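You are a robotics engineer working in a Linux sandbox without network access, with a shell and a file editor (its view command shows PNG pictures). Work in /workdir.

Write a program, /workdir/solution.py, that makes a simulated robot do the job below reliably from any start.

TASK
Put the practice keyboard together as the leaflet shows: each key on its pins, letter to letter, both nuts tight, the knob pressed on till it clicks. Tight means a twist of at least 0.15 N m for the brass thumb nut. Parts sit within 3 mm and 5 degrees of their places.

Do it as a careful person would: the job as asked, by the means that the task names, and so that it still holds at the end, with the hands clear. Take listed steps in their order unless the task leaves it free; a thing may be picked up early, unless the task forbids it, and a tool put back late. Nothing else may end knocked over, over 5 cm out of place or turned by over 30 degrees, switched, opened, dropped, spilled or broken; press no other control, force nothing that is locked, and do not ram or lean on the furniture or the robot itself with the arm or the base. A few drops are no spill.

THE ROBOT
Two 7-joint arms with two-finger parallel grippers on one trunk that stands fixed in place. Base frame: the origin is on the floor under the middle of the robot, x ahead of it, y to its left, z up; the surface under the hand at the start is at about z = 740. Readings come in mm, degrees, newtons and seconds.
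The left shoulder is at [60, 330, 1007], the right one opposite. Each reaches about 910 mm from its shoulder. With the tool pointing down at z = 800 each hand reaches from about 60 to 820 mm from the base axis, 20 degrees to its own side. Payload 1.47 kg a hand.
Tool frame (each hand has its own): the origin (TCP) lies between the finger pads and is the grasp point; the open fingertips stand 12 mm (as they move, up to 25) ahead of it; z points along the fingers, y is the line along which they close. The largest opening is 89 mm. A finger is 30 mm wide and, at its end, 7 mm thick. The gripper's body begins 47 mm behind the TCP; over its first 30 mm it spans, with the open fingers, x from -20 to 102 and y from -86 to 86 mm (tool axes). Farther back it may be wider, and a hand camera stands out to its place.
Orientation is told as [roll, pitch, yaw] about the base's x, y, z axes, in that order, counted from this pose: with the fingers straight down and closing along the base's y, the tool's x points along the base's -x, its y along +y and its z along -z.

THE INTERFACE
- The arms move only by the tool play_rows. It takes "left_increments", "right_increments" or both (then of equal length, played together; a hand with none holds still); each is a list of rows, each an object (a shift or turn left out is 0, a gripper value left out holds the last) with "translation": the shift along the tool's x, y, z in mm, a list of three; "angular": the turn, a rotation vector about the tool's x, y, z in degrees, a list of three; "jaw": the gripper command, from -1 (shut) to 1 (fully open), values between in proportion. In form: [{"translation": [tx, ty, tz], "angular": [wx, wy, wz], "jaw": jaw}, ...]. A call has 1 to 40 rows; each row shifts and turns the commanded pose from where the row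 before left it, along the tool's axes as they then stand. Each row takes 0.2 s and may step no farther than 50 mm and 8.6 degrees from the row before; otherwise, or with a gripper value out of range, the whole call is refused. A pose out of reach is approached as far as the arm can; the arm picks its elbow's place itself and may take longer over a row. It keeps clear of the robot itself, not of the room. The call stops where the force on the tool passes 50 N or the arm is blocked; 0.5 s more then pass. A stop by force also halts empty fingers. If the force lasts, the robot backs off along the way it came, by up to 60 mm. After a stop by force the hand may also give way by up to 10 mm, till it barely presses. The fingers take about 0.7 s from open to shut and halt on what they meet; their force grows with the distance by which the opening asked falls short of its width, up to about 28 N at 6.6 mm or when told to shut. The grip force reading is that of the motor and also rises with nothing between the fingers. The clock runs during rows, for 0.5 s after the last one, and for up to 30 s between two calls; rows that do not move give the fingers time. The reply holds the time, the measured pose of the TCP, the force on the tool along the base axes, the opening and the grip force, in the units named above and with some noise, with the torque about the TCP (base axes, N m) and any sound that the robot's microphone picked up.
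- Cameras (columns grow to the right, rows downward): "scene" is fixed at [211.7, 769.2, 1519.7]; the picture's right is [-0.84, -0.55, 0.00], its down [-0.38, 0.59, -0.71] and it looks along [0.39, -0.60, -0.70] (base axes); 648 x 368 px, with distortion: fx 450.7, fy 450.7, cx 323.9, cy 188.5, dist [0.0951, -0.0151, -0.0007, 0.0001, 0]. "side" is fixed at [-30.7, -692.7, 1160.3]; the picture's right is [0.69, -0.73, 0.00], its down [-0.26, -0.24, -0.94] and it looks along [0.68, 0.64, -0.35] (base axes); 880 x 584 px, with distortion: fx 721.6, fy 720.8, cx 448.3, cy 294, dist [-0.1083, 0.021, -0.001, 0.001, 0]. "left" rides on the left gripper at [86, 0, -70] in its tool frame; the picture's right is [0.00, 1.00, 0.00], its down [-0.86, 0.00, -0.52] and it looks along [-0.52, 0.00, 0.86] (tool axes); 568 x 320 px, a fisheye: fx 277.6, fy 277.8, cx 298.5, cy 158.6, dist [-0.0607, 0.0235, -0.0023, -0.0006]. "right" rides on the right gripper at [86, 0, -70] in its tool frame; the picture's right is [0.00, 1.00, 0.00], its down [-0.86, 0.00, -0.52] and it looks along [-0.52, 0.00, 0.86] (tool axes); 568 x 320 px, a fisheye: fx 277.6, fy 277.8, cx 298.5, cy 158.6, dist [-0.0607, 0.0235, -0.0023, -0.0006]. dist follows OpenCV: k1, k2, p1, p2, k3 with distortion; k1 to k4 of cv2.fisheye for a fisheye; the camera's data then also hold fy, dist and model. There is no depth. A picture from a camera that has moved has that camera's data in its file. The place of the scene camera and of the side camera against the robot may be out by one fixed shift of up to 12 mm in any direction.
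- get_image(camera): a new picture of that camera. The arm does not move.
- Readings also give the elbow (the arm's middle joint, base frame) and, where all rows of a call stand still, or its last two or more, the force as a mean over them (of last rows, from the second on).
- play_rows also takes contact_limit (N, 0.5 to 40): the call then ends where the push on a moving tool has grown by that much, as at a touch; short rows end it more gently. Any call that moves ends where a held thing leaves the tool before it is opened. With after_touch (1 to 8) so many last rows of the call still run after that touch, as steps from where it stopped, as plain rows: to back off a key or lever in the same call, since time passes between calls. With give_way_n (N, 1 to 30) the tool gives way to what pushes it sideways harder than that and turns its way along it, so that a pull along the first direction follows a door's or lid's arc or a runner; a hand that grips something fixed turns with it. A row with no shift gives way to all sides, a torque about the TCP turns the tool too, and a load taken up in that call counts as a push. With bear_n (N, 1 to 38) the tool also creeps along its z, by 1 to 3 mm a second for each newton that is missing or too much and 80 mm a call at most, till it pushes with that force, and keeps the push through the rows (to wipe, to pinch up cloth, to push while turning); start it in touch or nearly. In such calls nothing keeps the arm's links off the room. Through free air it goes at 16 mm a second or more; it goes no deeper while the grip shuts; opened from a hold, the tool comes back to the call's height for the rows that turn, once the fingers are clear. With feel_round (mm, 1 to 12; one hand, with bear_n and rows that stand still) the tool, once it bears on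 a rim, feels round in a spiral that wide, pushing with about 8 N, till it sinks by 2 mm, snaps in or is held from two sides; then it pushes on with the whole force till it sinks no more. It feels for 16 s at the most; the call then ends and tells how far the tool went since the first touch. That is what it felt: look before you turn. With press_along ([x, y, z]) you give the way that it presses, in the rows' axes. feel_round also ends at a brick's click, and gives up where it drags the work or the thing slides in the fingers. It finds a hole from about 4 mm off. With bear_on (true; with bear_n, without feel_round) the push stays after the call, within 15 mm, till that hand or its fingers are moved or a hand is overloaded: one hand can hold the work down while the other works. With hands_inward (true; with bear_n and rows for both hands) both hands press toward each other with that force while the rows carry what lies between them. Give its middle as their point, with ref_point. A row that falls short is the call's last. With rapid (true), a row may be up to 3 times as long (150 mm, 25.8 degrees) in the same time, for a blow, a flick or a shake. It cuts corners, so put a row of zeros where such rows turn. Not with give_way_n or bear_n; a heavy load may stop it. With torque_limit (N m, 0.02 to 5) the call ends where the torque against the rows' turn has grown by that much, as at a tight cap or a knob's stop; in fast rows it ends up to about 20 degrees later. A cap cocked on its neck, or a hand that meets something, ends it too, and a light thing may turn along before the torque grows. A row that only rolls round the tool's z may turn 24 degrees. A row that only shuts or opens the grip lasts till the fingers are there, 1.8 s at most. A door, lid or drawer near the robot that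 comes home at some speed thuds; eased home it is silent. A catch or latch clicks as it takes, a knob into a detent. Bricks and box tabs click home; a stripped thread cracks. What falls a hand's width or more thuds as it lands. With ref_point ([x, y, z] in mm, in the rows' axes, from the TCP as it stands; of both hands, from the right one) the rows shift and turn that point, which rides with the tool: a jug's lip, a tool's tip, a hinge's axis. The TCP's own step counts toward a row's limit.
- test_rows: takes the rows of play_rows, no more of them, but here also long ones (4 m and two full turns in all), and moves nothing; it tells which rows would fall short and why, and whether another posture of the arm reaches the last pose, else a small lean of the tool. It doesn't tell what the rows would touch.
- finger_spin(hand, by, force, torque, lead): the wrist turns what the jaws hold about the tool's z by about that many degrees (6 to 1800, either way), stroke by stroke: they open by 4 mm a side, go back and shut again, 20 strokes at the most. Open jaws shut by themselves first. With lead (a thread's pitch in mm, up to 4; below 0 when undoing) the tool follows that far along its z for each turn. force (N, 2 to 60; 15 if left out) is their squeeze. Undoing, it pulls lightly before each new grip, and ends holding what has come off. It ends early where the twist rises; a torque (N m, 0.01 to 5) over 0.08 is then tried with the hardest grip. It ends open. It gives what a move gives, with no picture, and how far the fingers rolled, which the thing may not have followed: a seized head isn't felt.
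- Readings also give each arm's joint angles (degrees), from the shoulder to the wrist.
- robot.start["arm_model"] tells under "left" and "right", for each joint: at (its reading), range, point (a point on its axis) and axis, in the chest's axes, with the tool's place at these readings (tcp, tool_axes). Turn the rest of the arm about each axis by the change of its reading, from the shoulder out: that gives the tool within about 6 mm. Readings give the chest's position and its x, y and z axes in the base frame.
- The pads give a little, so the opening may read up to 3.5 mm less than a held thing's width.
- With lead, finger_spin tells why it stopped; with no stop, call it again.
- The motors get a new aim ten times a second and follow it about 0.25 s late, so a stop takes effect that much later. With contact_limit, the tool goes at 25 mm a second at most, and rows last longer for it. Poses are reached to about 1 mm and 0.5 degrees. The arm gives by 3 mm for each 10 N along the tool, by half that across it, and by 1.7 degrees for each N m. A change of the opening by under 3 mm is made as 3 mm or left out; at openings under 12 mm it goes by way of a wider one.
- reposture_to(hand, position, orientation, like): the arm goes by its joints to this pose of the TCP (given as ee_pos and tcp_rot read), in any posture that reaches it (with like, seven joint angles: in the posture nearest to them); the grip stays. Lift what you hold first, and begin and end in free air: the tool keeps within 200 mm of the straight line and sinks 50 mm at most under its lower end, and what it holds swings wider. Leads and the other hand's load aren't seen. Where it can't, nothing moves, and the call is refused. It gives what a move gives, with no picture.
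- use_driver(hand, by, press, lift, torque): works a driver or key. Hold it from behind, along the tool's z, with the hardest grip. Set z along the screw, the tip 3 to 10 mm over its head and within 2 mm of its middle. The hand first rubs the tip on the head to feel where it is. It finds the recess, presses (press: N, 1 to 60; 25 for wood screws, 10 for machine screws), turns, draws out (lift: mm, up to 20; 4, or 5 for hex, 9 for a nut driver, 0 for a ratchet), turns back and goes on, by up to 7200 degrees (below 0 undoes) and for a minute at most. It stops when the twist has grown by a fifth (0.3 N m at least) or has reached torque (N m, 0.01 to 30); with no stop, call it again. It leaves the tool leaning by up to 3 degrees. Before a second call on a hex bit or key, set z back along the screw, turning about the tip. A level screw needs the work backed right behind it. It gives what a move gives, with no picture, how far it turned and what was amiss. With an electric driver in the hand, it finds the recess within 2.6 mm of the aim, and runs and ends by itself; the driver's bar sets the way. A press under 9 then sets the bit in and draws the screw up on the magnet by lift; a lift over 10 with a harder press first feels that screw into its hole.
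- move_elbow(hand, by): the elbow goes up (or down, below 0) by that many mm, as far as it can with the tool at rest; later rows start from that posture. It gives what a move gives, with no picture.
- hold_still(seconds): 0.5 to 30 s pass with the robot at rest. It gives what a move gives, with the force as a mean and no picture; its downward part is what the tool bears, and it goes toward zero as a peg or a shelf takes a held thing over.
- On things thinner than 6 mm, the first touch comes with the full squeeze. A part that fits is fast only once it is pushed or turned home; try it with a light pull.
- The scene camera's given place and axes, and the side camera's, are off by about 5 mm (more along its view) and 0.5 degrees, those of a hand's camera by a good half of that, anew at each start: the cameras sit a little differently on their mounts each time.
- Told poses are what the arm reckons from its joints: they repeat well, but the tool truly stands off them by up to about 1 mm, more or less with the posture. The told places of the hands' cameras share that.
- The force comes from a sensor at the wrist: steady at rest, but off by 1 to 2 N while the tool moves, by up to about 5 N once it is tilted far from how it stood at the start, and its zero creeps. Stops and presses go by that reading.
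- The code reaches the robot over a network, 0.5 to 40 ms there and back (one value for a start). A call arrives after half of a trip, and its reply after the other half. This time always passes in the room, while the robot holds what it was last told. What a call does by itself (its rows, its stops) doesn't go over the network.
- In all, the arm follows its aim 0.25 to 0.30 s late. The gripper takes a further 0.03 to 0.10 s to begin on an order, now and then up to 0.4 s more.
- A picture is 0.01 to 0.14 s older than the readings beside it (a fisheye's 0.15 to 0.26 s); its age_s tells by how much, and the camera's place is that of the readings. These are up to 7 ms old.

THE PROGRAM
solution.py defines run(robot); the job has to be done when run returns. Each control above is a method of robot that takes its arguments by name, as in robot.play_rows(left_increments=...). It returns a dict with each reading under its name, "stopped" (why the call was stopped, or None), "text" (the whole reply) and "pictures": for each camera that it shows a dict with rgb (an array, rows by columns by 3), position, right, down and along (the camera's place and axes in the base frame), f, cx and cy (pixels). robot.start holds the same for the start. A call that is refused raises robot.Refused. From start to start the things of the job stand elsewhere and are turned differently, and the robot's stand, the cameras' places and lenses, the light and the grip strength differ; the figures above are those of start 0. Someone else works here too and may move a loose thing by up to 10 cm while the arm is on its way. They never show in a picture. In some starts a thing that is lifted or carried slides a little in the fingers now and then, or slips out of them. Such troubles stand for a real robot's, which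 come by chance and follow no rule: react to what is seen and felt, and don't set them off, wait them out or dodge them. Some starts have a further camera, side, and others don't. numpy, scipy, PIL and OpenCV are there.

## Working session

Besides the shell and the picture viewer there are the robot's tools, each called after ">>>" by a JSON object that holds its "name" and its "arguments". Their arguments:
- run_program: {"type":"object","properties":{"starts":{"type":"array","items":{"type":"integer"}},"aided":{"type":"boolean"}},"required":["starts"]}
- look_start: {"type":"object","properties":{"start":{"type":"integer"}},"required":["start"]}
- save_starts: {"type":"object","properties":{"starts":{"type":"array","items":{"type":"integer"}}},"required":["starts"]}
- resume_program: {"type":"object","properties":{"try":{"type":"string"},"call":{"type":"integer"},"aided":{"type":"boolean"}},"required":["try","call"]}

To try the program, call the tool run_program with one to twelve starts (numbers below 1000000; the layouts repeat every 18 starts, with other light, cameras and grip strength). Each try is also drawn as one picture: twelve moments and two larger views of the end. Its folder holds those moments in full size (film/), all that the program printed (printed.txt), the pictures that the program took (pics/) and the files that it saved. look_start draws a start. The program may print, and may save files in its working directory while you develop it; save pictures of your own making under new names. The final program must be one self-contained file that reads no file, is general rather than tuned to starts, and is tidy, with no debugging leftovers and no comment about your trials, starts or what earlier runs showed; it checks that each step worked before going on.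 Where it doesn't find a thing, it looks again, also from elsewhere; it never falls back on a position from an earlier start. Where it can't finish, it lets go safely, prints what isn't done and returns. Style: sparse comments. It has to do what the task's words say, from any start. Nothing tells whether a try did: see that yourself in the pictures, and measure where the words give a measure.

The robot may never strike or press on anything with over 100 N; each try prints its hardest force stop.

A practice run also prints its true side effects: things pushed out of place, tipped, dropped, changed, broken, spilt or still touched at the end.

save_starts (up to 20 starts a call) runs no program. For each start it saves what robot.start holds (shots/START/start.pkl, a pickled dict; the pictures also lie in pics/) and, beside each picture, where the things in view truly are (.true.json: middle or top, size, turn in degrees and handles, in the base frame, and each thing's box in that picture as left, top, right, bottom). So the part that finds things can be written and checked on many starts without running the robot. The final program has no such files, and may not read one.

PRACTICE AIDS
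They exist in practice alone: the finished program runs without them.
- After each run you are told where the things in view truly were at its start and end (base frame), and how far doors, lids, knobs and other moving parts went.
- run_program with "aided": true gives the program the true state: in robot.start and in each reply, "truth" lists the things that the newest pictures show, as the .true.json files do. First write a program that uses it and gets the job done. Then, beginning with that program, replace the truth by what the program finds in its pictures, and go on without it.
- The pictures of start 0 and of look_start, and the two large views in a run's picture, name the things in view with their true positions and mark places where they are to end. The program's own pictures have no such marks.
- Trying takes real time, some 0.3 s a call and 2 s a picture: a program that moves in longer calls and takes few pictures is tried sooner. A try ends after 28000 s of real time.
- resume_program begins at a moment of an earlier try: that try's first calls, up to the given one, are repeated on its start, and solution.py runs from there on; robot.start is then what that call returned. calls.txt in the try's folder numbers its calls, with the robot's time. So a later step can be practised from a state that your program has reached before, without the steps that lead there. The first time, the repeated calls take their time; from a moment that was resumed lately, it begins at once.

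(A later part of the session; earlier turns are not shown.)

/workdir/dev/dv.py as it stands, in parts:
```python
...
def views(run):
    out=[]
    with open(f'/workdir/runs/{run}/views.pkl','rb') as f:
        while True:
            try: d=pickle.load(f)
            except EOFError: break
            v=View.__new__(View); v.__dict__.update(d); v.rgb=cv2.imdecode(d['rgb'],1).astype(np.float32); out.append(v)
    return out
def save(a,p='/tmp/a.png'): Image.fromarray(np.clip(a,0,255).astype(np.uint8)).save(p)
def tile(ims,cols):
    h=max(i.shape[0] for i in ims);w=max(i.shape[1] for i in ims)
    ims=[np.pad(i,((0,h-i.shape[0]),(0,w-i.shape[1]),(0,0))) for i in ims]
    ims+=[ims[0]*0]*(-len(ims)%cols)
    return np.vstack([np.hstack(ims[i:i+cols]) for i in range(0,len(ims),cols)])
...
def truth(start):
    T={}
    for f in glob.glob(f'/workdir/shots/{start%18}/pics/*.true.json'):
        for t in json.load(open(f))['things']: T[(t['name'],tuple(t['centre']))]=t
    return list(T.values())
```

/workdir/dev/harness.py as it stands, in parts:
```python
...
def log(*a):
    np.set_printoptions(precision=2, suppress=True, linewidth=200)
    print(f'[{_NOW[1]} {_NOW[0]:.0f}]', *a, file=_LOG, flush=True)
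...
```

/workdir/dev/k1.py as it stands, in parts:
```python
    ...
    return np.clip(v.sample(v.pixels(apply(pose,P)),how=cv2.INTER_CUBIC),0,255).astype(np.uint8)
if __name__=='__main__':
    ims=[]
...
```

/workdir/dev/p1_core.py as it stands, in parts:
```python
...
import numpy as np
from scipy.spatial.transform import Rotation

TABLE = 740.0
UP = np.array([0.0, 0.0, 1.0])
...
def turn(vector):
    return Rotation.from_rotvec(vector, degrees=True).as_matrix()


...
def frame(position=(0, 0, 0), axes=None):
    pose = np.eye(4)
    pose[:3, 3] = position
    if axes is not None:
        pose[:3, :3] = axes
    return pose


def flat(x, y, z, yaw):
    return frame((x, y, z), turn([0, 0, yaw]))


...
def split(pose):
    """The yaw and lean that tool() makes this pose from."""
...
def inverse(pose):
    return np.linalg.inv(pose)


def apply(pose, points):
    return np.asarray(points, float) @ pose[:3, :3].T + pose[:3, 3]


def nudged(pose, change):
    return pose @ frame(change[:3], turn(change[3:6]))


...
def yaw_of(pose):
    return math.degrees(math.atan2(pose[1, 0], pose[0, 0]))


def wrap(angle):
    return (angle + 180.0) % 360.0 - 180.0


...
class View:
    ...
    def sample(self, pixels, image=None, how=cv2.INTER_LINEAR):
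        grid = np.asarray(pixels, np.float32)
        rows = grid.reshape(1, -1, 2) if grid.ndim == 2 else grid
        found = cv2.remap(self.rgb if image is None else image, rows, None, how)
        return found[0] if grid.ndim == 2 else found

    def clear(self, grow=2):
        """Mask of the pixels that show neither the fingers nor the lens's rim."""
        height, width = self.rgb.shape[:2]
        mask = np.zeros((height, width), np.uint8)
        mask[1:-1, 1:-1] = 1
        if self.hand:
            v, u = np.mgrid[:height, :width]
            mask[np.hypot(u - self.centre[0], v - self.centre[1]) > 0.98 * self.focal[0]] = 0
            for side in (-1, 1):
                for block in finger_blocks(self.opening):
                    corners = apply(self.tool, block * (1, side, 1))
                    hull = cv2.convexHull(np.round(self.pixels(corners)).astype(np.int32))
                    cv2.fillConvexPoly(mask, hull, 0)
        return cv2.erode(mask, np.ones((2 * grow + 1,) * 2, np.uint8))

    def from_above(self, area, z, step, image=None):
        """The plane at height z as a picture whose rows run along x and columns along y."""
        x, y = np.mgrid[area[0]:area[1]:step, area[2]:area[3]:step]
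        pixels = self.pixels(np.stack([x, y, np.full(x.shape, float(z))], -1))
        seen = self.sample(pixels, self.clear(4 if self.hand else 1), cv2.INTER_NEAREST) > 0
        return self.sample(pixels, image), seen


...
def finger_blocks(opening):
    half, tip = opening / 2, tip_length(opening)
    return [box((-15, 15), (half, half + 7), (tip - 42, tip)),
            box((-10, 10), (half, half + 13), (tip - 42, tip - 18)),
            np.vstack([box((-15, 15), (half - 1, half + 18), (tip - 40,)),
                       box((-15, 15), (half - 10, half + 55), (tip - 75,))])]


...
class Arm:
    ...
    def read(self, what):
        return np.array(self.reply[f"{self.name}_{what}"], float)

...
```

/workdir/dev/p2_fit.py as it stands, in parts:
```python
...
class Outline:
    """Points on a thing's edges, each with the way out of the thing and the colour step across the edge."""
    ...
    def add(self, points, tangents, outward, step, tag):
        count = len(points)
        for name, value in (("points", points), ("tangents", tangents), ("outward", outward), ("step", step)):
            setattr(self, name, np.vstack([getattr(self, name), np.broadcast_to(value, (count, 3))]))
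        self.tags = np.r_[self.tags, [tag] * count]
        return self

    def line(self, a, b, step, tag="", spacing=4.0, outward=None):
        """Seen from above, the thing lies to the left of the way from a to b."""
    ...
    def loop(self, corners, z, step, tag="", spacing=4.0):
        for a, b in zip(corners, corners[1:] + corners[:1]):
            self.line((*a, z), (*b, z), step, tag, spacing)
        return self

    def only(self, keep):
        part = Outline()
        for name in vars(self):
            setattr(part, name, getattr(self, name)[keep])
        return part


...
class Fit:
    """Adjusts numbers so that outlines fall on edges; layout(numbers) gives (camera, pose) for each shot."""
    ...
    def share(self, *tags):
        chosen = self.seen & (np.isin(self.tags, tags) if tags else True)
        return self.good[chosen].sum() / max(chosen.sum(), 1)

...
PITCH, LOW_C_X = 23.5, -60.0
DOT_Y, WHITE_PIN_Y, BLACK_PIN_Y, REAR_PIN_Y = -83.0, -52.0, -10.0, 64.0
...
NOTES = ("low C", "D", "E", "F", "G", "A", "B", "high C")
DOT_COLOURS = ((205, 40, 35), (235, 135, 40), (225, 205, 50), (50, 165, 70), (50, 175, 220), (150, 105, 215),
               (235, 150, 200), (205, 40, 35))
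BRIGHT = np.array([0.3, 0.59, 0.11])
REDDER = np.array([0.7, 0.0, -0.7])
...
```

View /tmp/a.png

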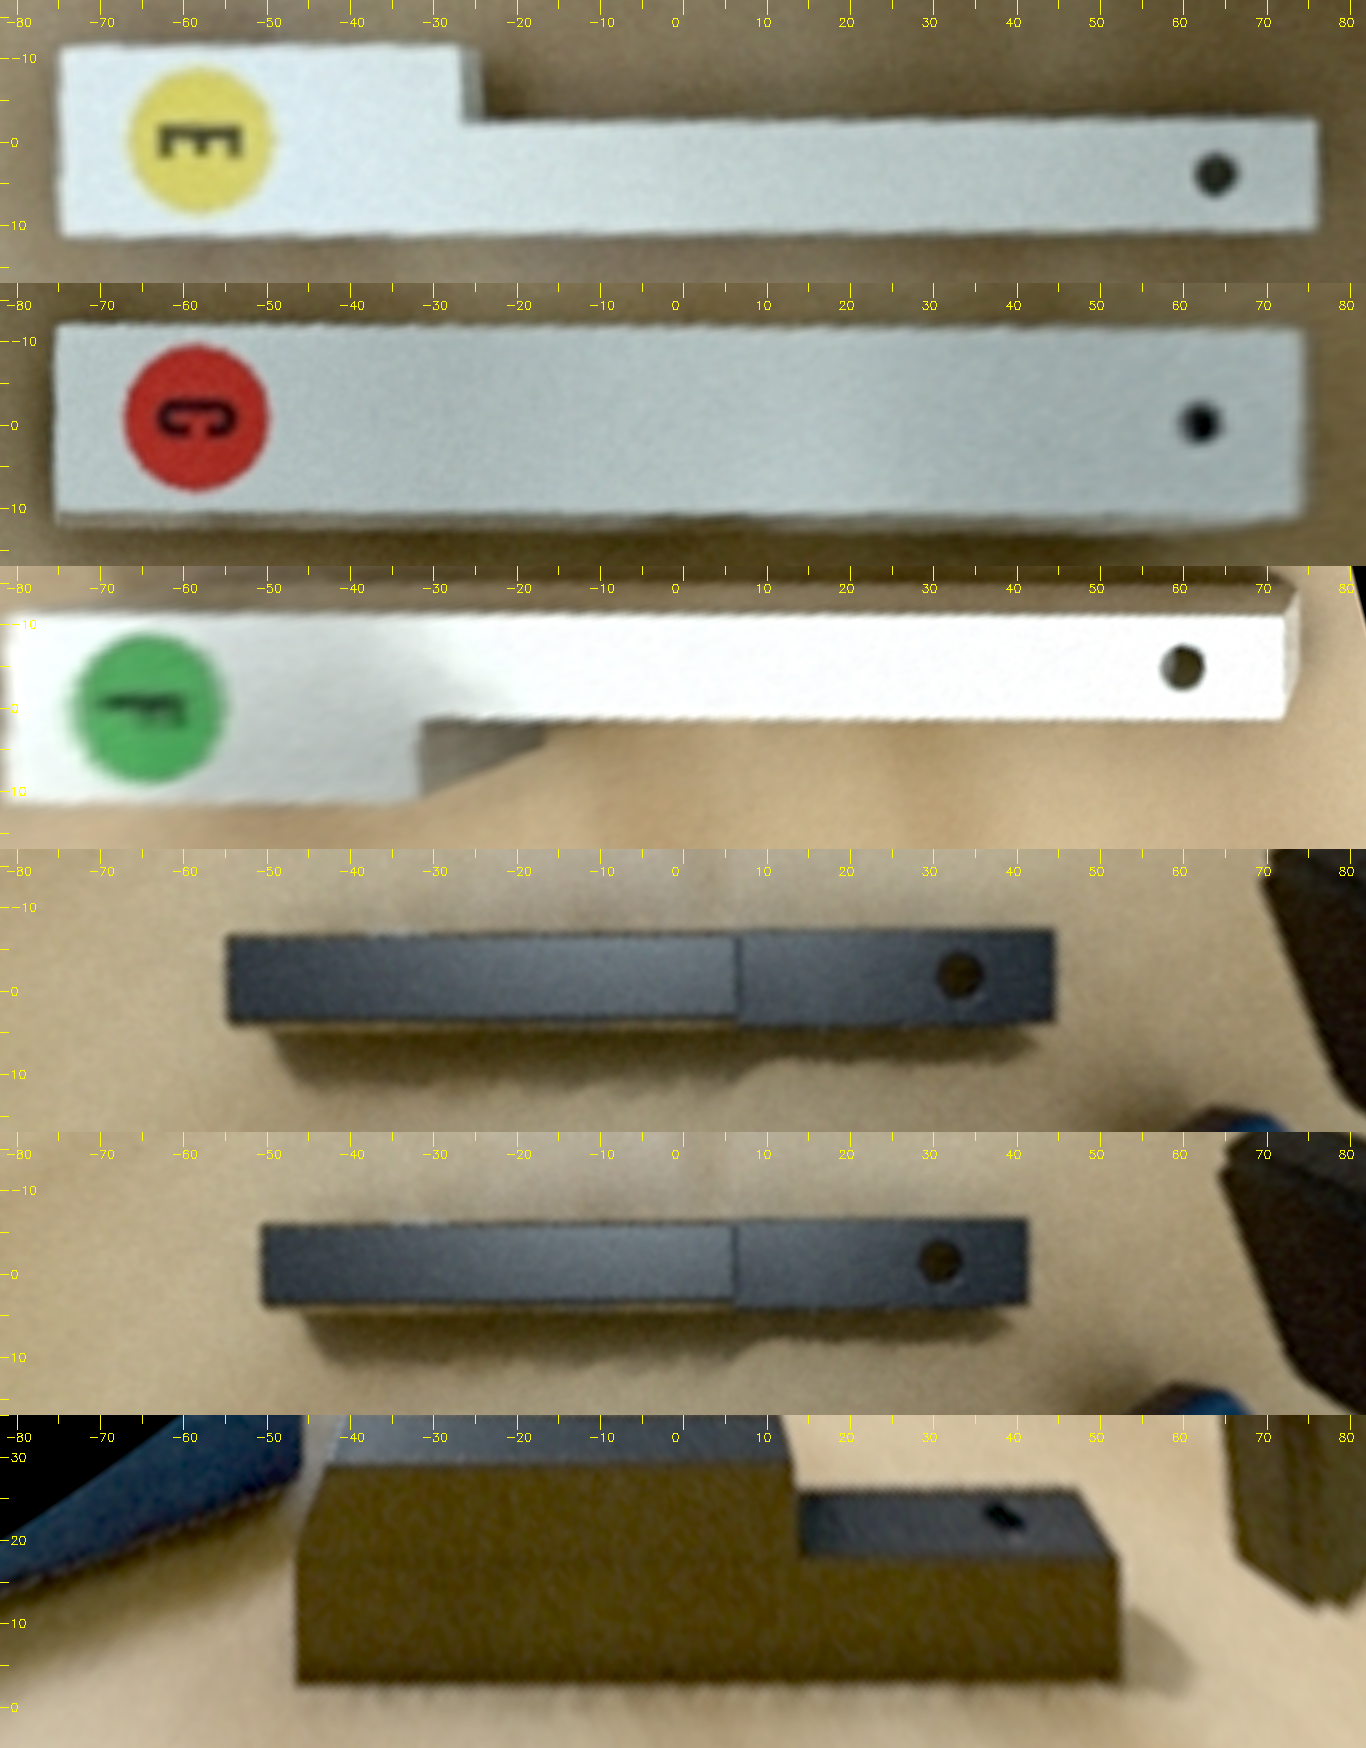

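```bash
cd /workdir/dev; python3 - <<'E'
s=open('p1_core.py').read()
s=s.replace("from scipy.spatial.transform import Rotation","from scipy.spatial import ConvexHull\nfrom scipy.spatial.transform import Rotation")
old=s[s.index("    def clear(self, grow=2):"):s.index("    def from_above")]
new='''    def clear(self, grow=2):
        """Mask of the pixels that show neither the fingers nor the lens's rim."""
        height, width = self.rgb.shape[:2]
        mask = np.zeros((height, width), np.uint8)
        mask[1:-1, 1:-1] = 1
        if self.hand:
            v, u = np.ogrid[:height, :width]
            mask[(u - self.centre[0]) ** 2 + (v - self.centre[1]) ** 2 > (0.98 * self.focal[0]) ** 2] = 0
            for side in (-1, 1):
                for block in finger_blocks(self.opening):
                    corners = apply(self.tool, block * (1, side, 1))
                    hull = cv2.convexHull(np.round(self.pixels(corners)).astype(np.int32))
                    cv2.fillConvexPoly(mask, hull, 0)
        return cv2.erode(mask, np.ones((2 * grow + 1,) * 2, np.uint8))

'''
s=s.replace(old,new)
open('p1_core.py','w').write(s)
E
cat > p3_parts.py <<'E'


# ---------------------------------------------------------------- the loose parts
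# A key's frame has the base's y, so that it only moves along x and z to its seat.

def slab(xs, ys, zs, top_xs=None, top_ys=None):
    ring = lambda x, y, z: np.array([(x[0], y[0], z), (x[1], y[0], z), (x[1], y[1], z), (x[0], y[1], z)], float)
    return ring(xs, ys, zs[0]), ring(top_xs or xs, top_ys or ys, zs[1])


def drum(radii, zs):
    angles = np.arange(24) * np.pi / 12
    return tuple(np.stack([r * np.cos(angles), r * np.sin(angles), 0 * angles + z], 1) for r, z in zip(radii, zs))


class Shape:
    """A part as convex pieces, with the colour step at its rim and the marks on its top."""

    def __init__(self, name, pieces, step, marks=None):
        self.name, self.marks = name, marks or Outline()
        self.corners = np.vstack([np.vstack(piece) for piece in pieces])
        self.low, self.high = self.corners.min(0), self.corners.max(0)
        self.middle = (self.low + self.high) / 2
        self.faces = [np.unique(ConvexHull(np.vstack(piece)).equations.round(6), axis=0) for piece in pieces]
        self.edges = Outline()
        for lower, upper in pieces:
            for a, b in [*zip(lower, np.roll(lower, 1, 0)), *zip(upper, np.roll(upper, 1, 0)), *zip(lower, upper)]:
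                self.edges.line(a, b, step, "rim", 3.5, outward=UP)

    def blocks(self, eye, points, before=np.inf):
        """Which sight lines from the eye through the points meet the part."""
        hit = np.zeros(len(points), bool)
        for faces in self.faces:
            closing = (points - eye) @ faces[:, :3].T
            when = -(faces[:, :3] @ eye + faces[:, 3]) / np.where(np.abs(closing) < 1e-9, 1e-9, closing)
            enter = np.where(closing < 0, when, 0).max(1)
            hit |= (enter < np.where(closing >= 0, when, np.inf).min(1)) & (enter < before)
        return hit

    def outline(self, view, pose):
        eye = apply(inverse(pose), view.pose[:3, 3])
        points = self.edges.points
        side = np.cross(self.edges.tangents, points - eye)
        side /= np.linalg.norm(side, axis=1, keepdims=True) + 1e-9
        plus, minus = self.blocks(eye, points + 0.05 * side), self.blocks(eye, points - 0.05 * side)
        rim = self.edges.only(plus != minus)
        rim.outward = np.where(plus[:, None], -side, side)[plus != minus]
        marks = self.marks.only(~self.blocks(eye, self.marks.points, 0.995))
        return rim.add(marks.points, marks.tangents, marks.outward, marks.step, marks.tags)


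KEY_FRONT, KEY_NOTCH, KEY_REAR, KEY_TOP, KEY_DOT_Y = -74.0, -26.0, 76.0, 16.0, -57.5
SLOT_EDGES = LOW_C_X - PITCH / 2 + np.r_[np.arange(5) * 3 * PITCH / 5, (3 + np.arange(8) * 4 / 7) * PITCH, 8 * PITCH]
SLOT_X = (SLOT_EDGES[:-1] + SLOT_EDGES[1:]) / 2
WHITE_SLOTS, BLACK_SLOTS = (0, 2, 4, 5, 7, 9, 11, 12), (1, 3, 6, 8, 10)


def white_key(index):
    slot, centre = WHITE_SLOTS[index], LOW_C_X + index * PITCH
    tail = (SLOT_EDGES[slot] - centre + 0.5, SLOT_EDGES[slot + 1] - centre - 0.5)
    tint = np.array(DOT_COLOURS[index]) - 235.0
    marks = Outline().ring((0, KEY_DOT_Y, KEY_TOP), 8.6, tint / np.abs(tint).sum(), "dot", 24)
    marks.ring((SLOT_X[slot] - centre, REAR_PIN_Y, KEY_TOP), 2.5, -BRIGHT, "hole", 8)
    return Shape(NOTES[index], [slab((-11.25, 11.25), (KEY_FRONT, KEY_NOTCH), (0, KEY_TOP)),
                                slab(tail, (KEY_NOTCH - 1, KEY_REAR), (0, KEY_TOP))], (-0.35, 0.15, 0.9), marks)


def panel_marks():
    marks = Outline().loop([(-110, -4), (110, -4), (110, 4), (-110, 4)], 12, (0.6, 0.4, 0), "stripe")
    for x in (-136, 136):
        marks.ring((x, 0, 12), 3.3, (0, -0.4, -0.6), "hole", 10)
    return marks


WHITE_KEYS = [white_key(index) for index in range(8)]
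BLACK_KEY = Shape("black key", [slab((-5.75, 5.75), (-25, KEY_REAR), (0, KEY_TOP)),
                                slab((-5.75, 5.75), (-25, 37.5), (KEY_TOP, 27), (-5, 5), (-21.5, 37.5))],
                  (-0.8, -0.4, 0.2))
PANEL = Shape("top panel", [slab((-150, 150), (-25, 25), (0, 12))], -REDDER, panel_marks())
NUT = Shape("nut", [drum((12, 12), (0, 13.5)), drum((12, 10), (13.5, 16))], (0.5, 0.1, -1.0))
KNOB = Shape("knob", [drum((12, 12), (0, 16.5)), drum((12, 11), (16.5, 18))], (0.5, 0.1, -1.0))


class Part:
    def __init__(self, shape, pose, merit=1.0):
        self.shape, self.pose, self.merit = shape, pose, merit

    @property
    def centre(self):
        return apply(self.pose, self.shape.middle)

    def distance(self, points):
        """How far points lie beside the part, seen from above."""
        corners = apply(self.pose, self.shape.corners)[:, :2].astype(np.float32)
        middle, size, angle = cv2.minAreaRect(corners)
        local = (np.asarray(points)[..., :2] - middle) @ turn([0, 0, angle])[:2, :2]
        return np.linalg.norm(np.maximum(np.abs(local) - np.array(size) / 2, 0), axis=-1)


def fit_shape(views, shape, pose, spread, reaches):
    """Like fit_pose, but turning about the part's middle and with its rim as each view sees it."""
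    middle = frame(shape.middle)
    place = lambda x: nudged(pose @ middle, x) @ inverse(middle)
    fit = None
    for stage in reaches:
        now = pose if fit is None else place(fit.x)
        fit = Fit([(view, shape.outline(view, now)) for view in views],
                  lambda x: [(view.pose, place(x)) for view in views], spread, stage, fit and fit.x)
    fit.pose = place(fit.x)
    return fit


# ---------------------------------------------------------------- finding parts on the table

PALE, DARK, GOLD, BLUE, WOOD = range(5)


def ramp(values, low, high):
    return np.clip((values - low) / (high - low), 0, 1)


def classify(view):
    """For each pixel, how pale, dark, golden, blue or wooden it is, judged against the table top."""
    if not hasattr(view, "classes"):
        soft = cv2.GaussianBlur(view.rgb, (0, 0), 0.8)
        warmth = np.log((soft[..., 0] + 12) / (soft[..., 2] + 12))
        light = (soft @ BRIGHT).astype(np.float32)
        likely = (view.clear(6) > 0) & (warmth > 0.2) & (warmth < 1.1) & (soft[..., 1] > 0.65 * soft[..., 0]) & (light > 60)
        usual = np.median(warmth[likely]) if likely.sum() > 2000 else 0.55
        weight = (likely & (np.abs(warmth - usual) < 0.25)).astype(np.float32) + 1e-5
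        spread = lambda image: cv2.blur(cv2.blur(image, (31, 31)), (31, 31))
        view.shine = light / np.maximum(spread(light * weight) / spread(weight), 50)
        grey = ramp(warmth, 0.7 * usual, 0.35 * usual)
        blue = ramp(warmth, -0.35, -0.6)
        dark = np.maximum(ramp(view.shine, 0.55, 0.4), grey * ramp(view.shine, 0.75, 0.6)) * (1 - blue)
        gold = ramp(warmth, usual + 0.35, usual + 0.7) * (1 - dark) * (soft[..., 1] > 0.55 * soft[..., 0])
        pale = grey * ramp(view.shine, 0.65, 0.85) * (1 - blue)
        wood = np.clip(1 - pale - dark - gold - blue, 0, 1) * (soft[..., 1] > 0.6 * soft[..., 0])
        view.classes = np.dstack([pale, dark, gold, blue, wood]).astype(np.float32)
    return view.classes


def sharpness(view, points):
    """How well a view shows the table at these points."""
    ray = view.pose[:3, 3] - points
    distance = np.linalg.norm(ray, axis=-1)
    return (view.focal[0] / distance) ** 2 * np.maximum(ray[..., 2] / distance, 0) ** 3


class Chart:
    """What several views together show on the table, seen from above."""
    step = 2.0

    def __init__(self, views, area):
        self.area = area
        x, y = np.mgrid[area[0]:area[1]:self.step, area[2]:area[3]:self.step]
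        points = np.stack([x, y, np.full(x.shape, TABLE + 14)], -1)
        total, self.cover = 0, 0
        for view in views:
            pixels = view.pixels(points)
            weight = (sharpness(view, points) * view.sample(pixels, view.clear(4), cv2.INTER_NEAREST)).astype(np.float32)
            classes = classify(view)
            total = total + weight[..., None] * np.dstack([view.sample(pixels, np.ascontiguousarray(classes[..., :4])),
                                                           view.sample(pixels, np.ascontiguousarray(classes[..., 4]))])
            self.cover = self.cover + weight
        self.classes = total / (self.cover[..., None] + 1e-3)

    def place(self, row, column):
        return self.area[0] + row * self.step, self.area[2] + column * self.step

    def at(self, image, points):
        cells = (np.asarray(points)[..., :2] - (self.area[0], self.area[2])) / self.step
        row, column = (np.clip(np.round(cells[..., i]).astype(int), 0, image.shape[i] - 1) for i in (0, 1))
        return image[row, column]

    def bars(self, kind, length, width, rim, least):
        """Places where a bar of this kind stands out from what lies round it: (score, x, y, direction)."""
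        image = np.ascontiguousarray(self.classes[..., kind])
        half = int((length / 2 + rim) / self.step) + 2
        row, column = np.mgrid[-half:half + 1, -half:half + 1] * self.step
        best, heading = np.full(image.shape, -1.0, np.float32), np.zeros(image.shape)
        for angle in np.arange(0, 180, 450 / length) if length > width else [0]:
            c, s = math.cos(math.radians(angle)), math.sin(math.radians(angle))
            along, across = np.abs(row * c + column * s), np.abs(column * c - row * s)
            inside = ramp(along - length / 2, 1, -1) * ramp(across - width / 2, 1, -1)
            beside = (along < length / 2) * (np.abs(across - width / 2 - rim) < 3)
            beyond = (across < width / 2) * (np.abs(along - length / 2 - rim / 2) < 3)
            kernel = inside / inside.sum() - 0.7 * beside / beside.sum() - 0.3 * beyond / beyond.sum()
            score = cv2.filter2D(image, -1, kernel.astype(np.float32), borderType=cv2.BORDER_CONSTANT)
            heading[score > best] = angle
            best = np.maximum(best, score)
        rows, columns = np.nonzero((best > least) & (best >= cv2.dilate(best, np.ones((11, 11), np.uint8))))
        return sorted(((best[r, c], *self.place(r, c), heading[r, c]) for r, c in zip(rows, columns)), reverse=True)


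def best_views(views, pose, shape, count=3):
    """The views that show most of a part most sharply."""
    points = apply(pose, shape.edges.points[::5])
    merits = []
    for view in views:
        shown = view.sample(view.pixels(points), view.clear(), cv2.INTER_NEAREST).mean()
        merits.append(shown ** 2 * sharpness(view, points).mean() * (shown > 0.4))
    return [views[i] for i in np.argsort(merits)[::-1][:count] if merits[i] > max(0.02, 0.12 * max(merits))]


def colour_at(views, points, image=lambda view: view.rgb):
    """The median colour at these points in the first view that shows them, or None."""
    for view in views:
        pixels = view.pixels(points)
        shown = view.sample(pixels, view.clear(), cv2.INTER_NEAREST) > 0
        if shown.mean() > 0.6:
            return np.median(view.sample(pixels, image(view))[shown], 0)
    return None


def circle(centre, radius):
    return Outline().ring(centre, radius, BRIGHT).points


def hue_of(colour):
    level = np.log(np.asarray(colour, float) + 25)
    return level - level.mean()


def dot_gaps(views, pose):
    """How far the colour where a white key's dot would be lies from each note's."""
    dot = colour_at(views, apply(pose, circle((0, KEY_DOT_Y, KEY_TOP), 6)))
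    white = colour_at(views, apply(pose, circle((0, -37, KEY_TOP), 5)))
    if dot is None or white is None:
        return np.full(8, np.inf)
    seen = hue_of(dot) - hue_of(white)
    hues = np.array([hue_of(colour) for colour in DOT_COLOURS])
    strength = np.clip(hues @ seen / (hues ** 2).sum(1), 0.55, 1.4)
    return np.linalg.norm(seen - strength[:, None] * hues, axis=1) / np.linalg.norm(hues, axis=1) ** 0.5


ROUGH, ROUGH_REACH = (5, 6, 0.3, 0.01, 0.01, 3), ((5, 4), (3, 2, 1.5))


def lying(shape, x, y, yaw):
    return flat(x, y, TABLE, yaw) @ frame(-shape.middle * (1, 1, 0))


def rated(views, shape, pose, reaches=ROUGH_REACH):
    near = best_views(views, pose, shape)
    if not near:
        return Part(shape, pose, 0.0)
    fit = fit_shape(near, shape, pose, ROUGH, reaches)
    part = Part(shape, fit.pose, fit.share("rim") - 0.2 * np.mean(np.minimum(np.abs(fit.miss[fit.seen]), 1)))
    part.views = near
    return part


def white_key_at(views, x, y, heading):
    found = []
    for yaw in (heading - 90, heading + 90):
        pose = lying(WHITE_KEYS[1], x, y, yaw)
        near = best_views(views, pose, WHITE_KEYS[1])
        tries = [pose @ frame((dx, dy, 0)) for dx in (-4, 0, 4) for dy in (-4, 0, 4)]
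        gaps = np.array([dot_gaps(near, each) for each in tries])
        for index in np.nonzero(gaps.min(0) < min(0.3, gaps.min() + 0.1))[0]:
            part = rated(near, WHITE_KEYS[index], tries[gaps[:, index].argmin()])
            part.merit -= 0.5 * min(dot_gaps(near, part.pose)[index], 1)
            found.append(part)
    return found


def round_part_at(views, x, y):
    part = rated(views, NUT, lying(NUT, x, y, 0))
    if part.merit > 0:
        top = apply(part.pose, circle((0, 0, 16), 5))
        shines = [colour_at([view], top, lambda view: view.shine) for view in part.views]
        part.shine = min((shine for shine in shines if shine is not None), default=0)
    return part


def find_parts(views, area, kinds=(PALE, DARK, GOLD, BLUE)):
    chart = Chart(views, area)
    timber = cv2.blur(chart.classes[..., WOOD], (3, 3))
    guesses = []
    if PALE in kinds:
        for _, x, y, heading in chart.bars(PALE, 150, 13, 15, 0.4)[:24]:
            guesses += white_key_at(views, x, y, heading)
    if DARK in kinds:
        for _, x, y, heading in chart.bars(DARK, 98, 10, 16, 0.4)[:14]:
            guesses += [rated(views, BLACK_KEY, lying(BLACK_KEY, x, y, heading + way)) for way in (-90, 90)]
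    if GOLD in kinds:
        guesses += [round_part_at(views, x, y) for _, x, y, _ in chart.bars(GOLD, 18, 18, 14, 0.3)[:10]]
    if BLUE in kinds:
        for _, x, y, heading in chart.bars(BLUE, 296, 46, 8, 0.35)[:3]:
            guesses.append(rated(views, PANEL, lying(PANEL, x, y, heading)))
    parts = []
    for part in sorted(guesses, key=lambda part: -part.merit):
        low, high = part.shape.low - 16, part.shape.high + 16
        around = Outline().loop([low[:2], (high[0], low[1]), high[:2], (low[0], high[1])], 0, BRIGHT).points
        part.on_wood = chart.at(timber, apply(part.pose, around)).mean()
        inside = apply(part.pose, part.shape.middle + np.linspace(-0.4, 0.4, 9)[:, None] * (high - low - 32) * (0, 1, 0))
        if part.merit > 0.45 and part.on_wood > 0.4 and all((other.distance(inside) > 0).mean() > 0.6 for other in parts):
            parts.append(part)
    return parts, chart
E
python3 - <<'E'
s=open('p2_fit.py').read()
s=s.replace("self.tags = np.r_[self.tags, [tag] * count]","self.tags = np.r_[self.tags, np.broadcast_to(tag, count)]")
open('p2_fit.py','w').write(s)
E
cat > t_find.py <<'E'
from dv import *
import time
def nm(n): return n.replace(' piano key','').replace('note ','').replace('brass thumb ','').replace(' key','').lower()
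def check(parts,start,verbose=False):
    T=truth(start); out=[]; used=set()
    for t in T:
        c=[(np.linalg.norm(p.centre[:2]-t['centre'][:2]),i) for i,p in enumerate(parts) if nm(p.shape.name)==nm(t['name'])]
        if not c or min(c)[0]>10: out.append(f"MISS {t['name']} {t['centre']}"); continue
        d,i=min(c); used.add(i); p=parts[i]
        e=wrap(yaw_of(p.pose)-t['yaw'])
        if p.shape is NUT: e=0
        if p.shape is PANEL: e=wrap(2*e)/2
        if verbose or d>2.5 or abs(e)>2 or p.merit<.6 or p.shape is NUT: out.append(f"{p.shape.name} d{d:.1f} a{e:.1f} m{p.merit:.2f} w{p.on_wood:.2f} {getattr(p,'shine',0):.2f}")
    for i,p in enumerate(parts):
        if i not in used: out.append(f"EXTRA {p.shape.name} {p.centre[:2].round()} m{p.merit:.2f} w{p.on_wood:.2f} {getattr(p,'shine',0):.2f}")
    return out
if __name__=='__main__':
    ims=[]
    for r in sys.argv[1:]:
        V=views(r); V=[V[i] for i in (4,5,6,7,12,13,14,15)]; t=time.time()
        parts,ch=find_parts(V,(220,1000,-560,760)); print(r,round(time.time()-t,1),*check(parts,int(r.split('start')[1])),sep=' | ')
        c=ch.classes; im=c[...,0,None]*[255,255,255]+c[...,1,None]*[255,0,255]+c[...,2,None]*[255,200,0]+c[...,3,None]*[0,0,255]+c[...,4,None]*[70,50,30]
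        ims.append(im[::-1,::-1])
    save(tile(ims,2))
E
python3 t_find.py 006_start18 006_start20 006_start24 006_start30
```

```text
006_start18 | 5.8 | MISS note e piano key [576.0, 349.0, 748.0] | MISS note b piano key [644.0, 514.0, 748.0] | MISS high c piano key [710.0, 297.0, 748.0] | MISS brass thumb nut [884.0, -251.0, 748.0] | MISS brass thumb nut [772.0, -297.0, 748.0] | EXTRA nut [777. 370.] m0.80 w0.96 1.09
006_start20 | 6.1 | G d1.1 a0.3 m0.60 w1.00 0.00 | A d0.0 a0.7 m0.47 w1.00 0.00 | MISS black piano key [576.0, -103.0, 753.0] | MISS note b piano key [723.0, 415.0, 748.0] | MISS top panel [719.0, 194.0, 746.0] | nut d0.6 a0.0 m0.53 w0.98 0.67 | nut d1.1 a0.0 m0.50 w1.00 0.82 | EXTRA nut [665. 530.] m0.60 w0.99 1.19
006_start24 | 6.3 | E d1.1 a-1.2 m0.48 w0.89 0.00 | black key d0.9 a-0.3 m0.56 w0.90 0.00 | MISS note a piano key [394.0, 19.0, 748.0] | high C d1.2 a-0.3 m0.47 w1.00 0.00 | MISS top panel [770.0, 80.0, 746.0] | MISS brass thumb nut [827.0, 71.0, 748.0] | nut d0.4 a0.0 m0.48 w1.00 0.74 | EXTRA nut [495. 422.] m0.55 w1.00 1.25
006_start30 | 5.8 | black key d0.5 a0.6 m0.58 w1.00 0.00 | G d1.1 a0.2 m0.48 w0.99 0.00 | black key d2.2 a-179.5 m0.65 w0.97 0.00 | A d1.1 a-0.1 m0.56 w1.00 0.00 | black key d2.6 a-0.7 m0.95 w0.98 0.00 | MISS high c piano key [658.0, 387.0, 748.0] | MISS top panel [767.0, 177.0, 746.0] | nut d1.8 a0.0 m0.56 w0.99 0.93 | nut d0.9 a0.0 m0.50 w0.99 0.60 | EXTRA nut [730. 458.] m0.73 w0.99 1.14
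```

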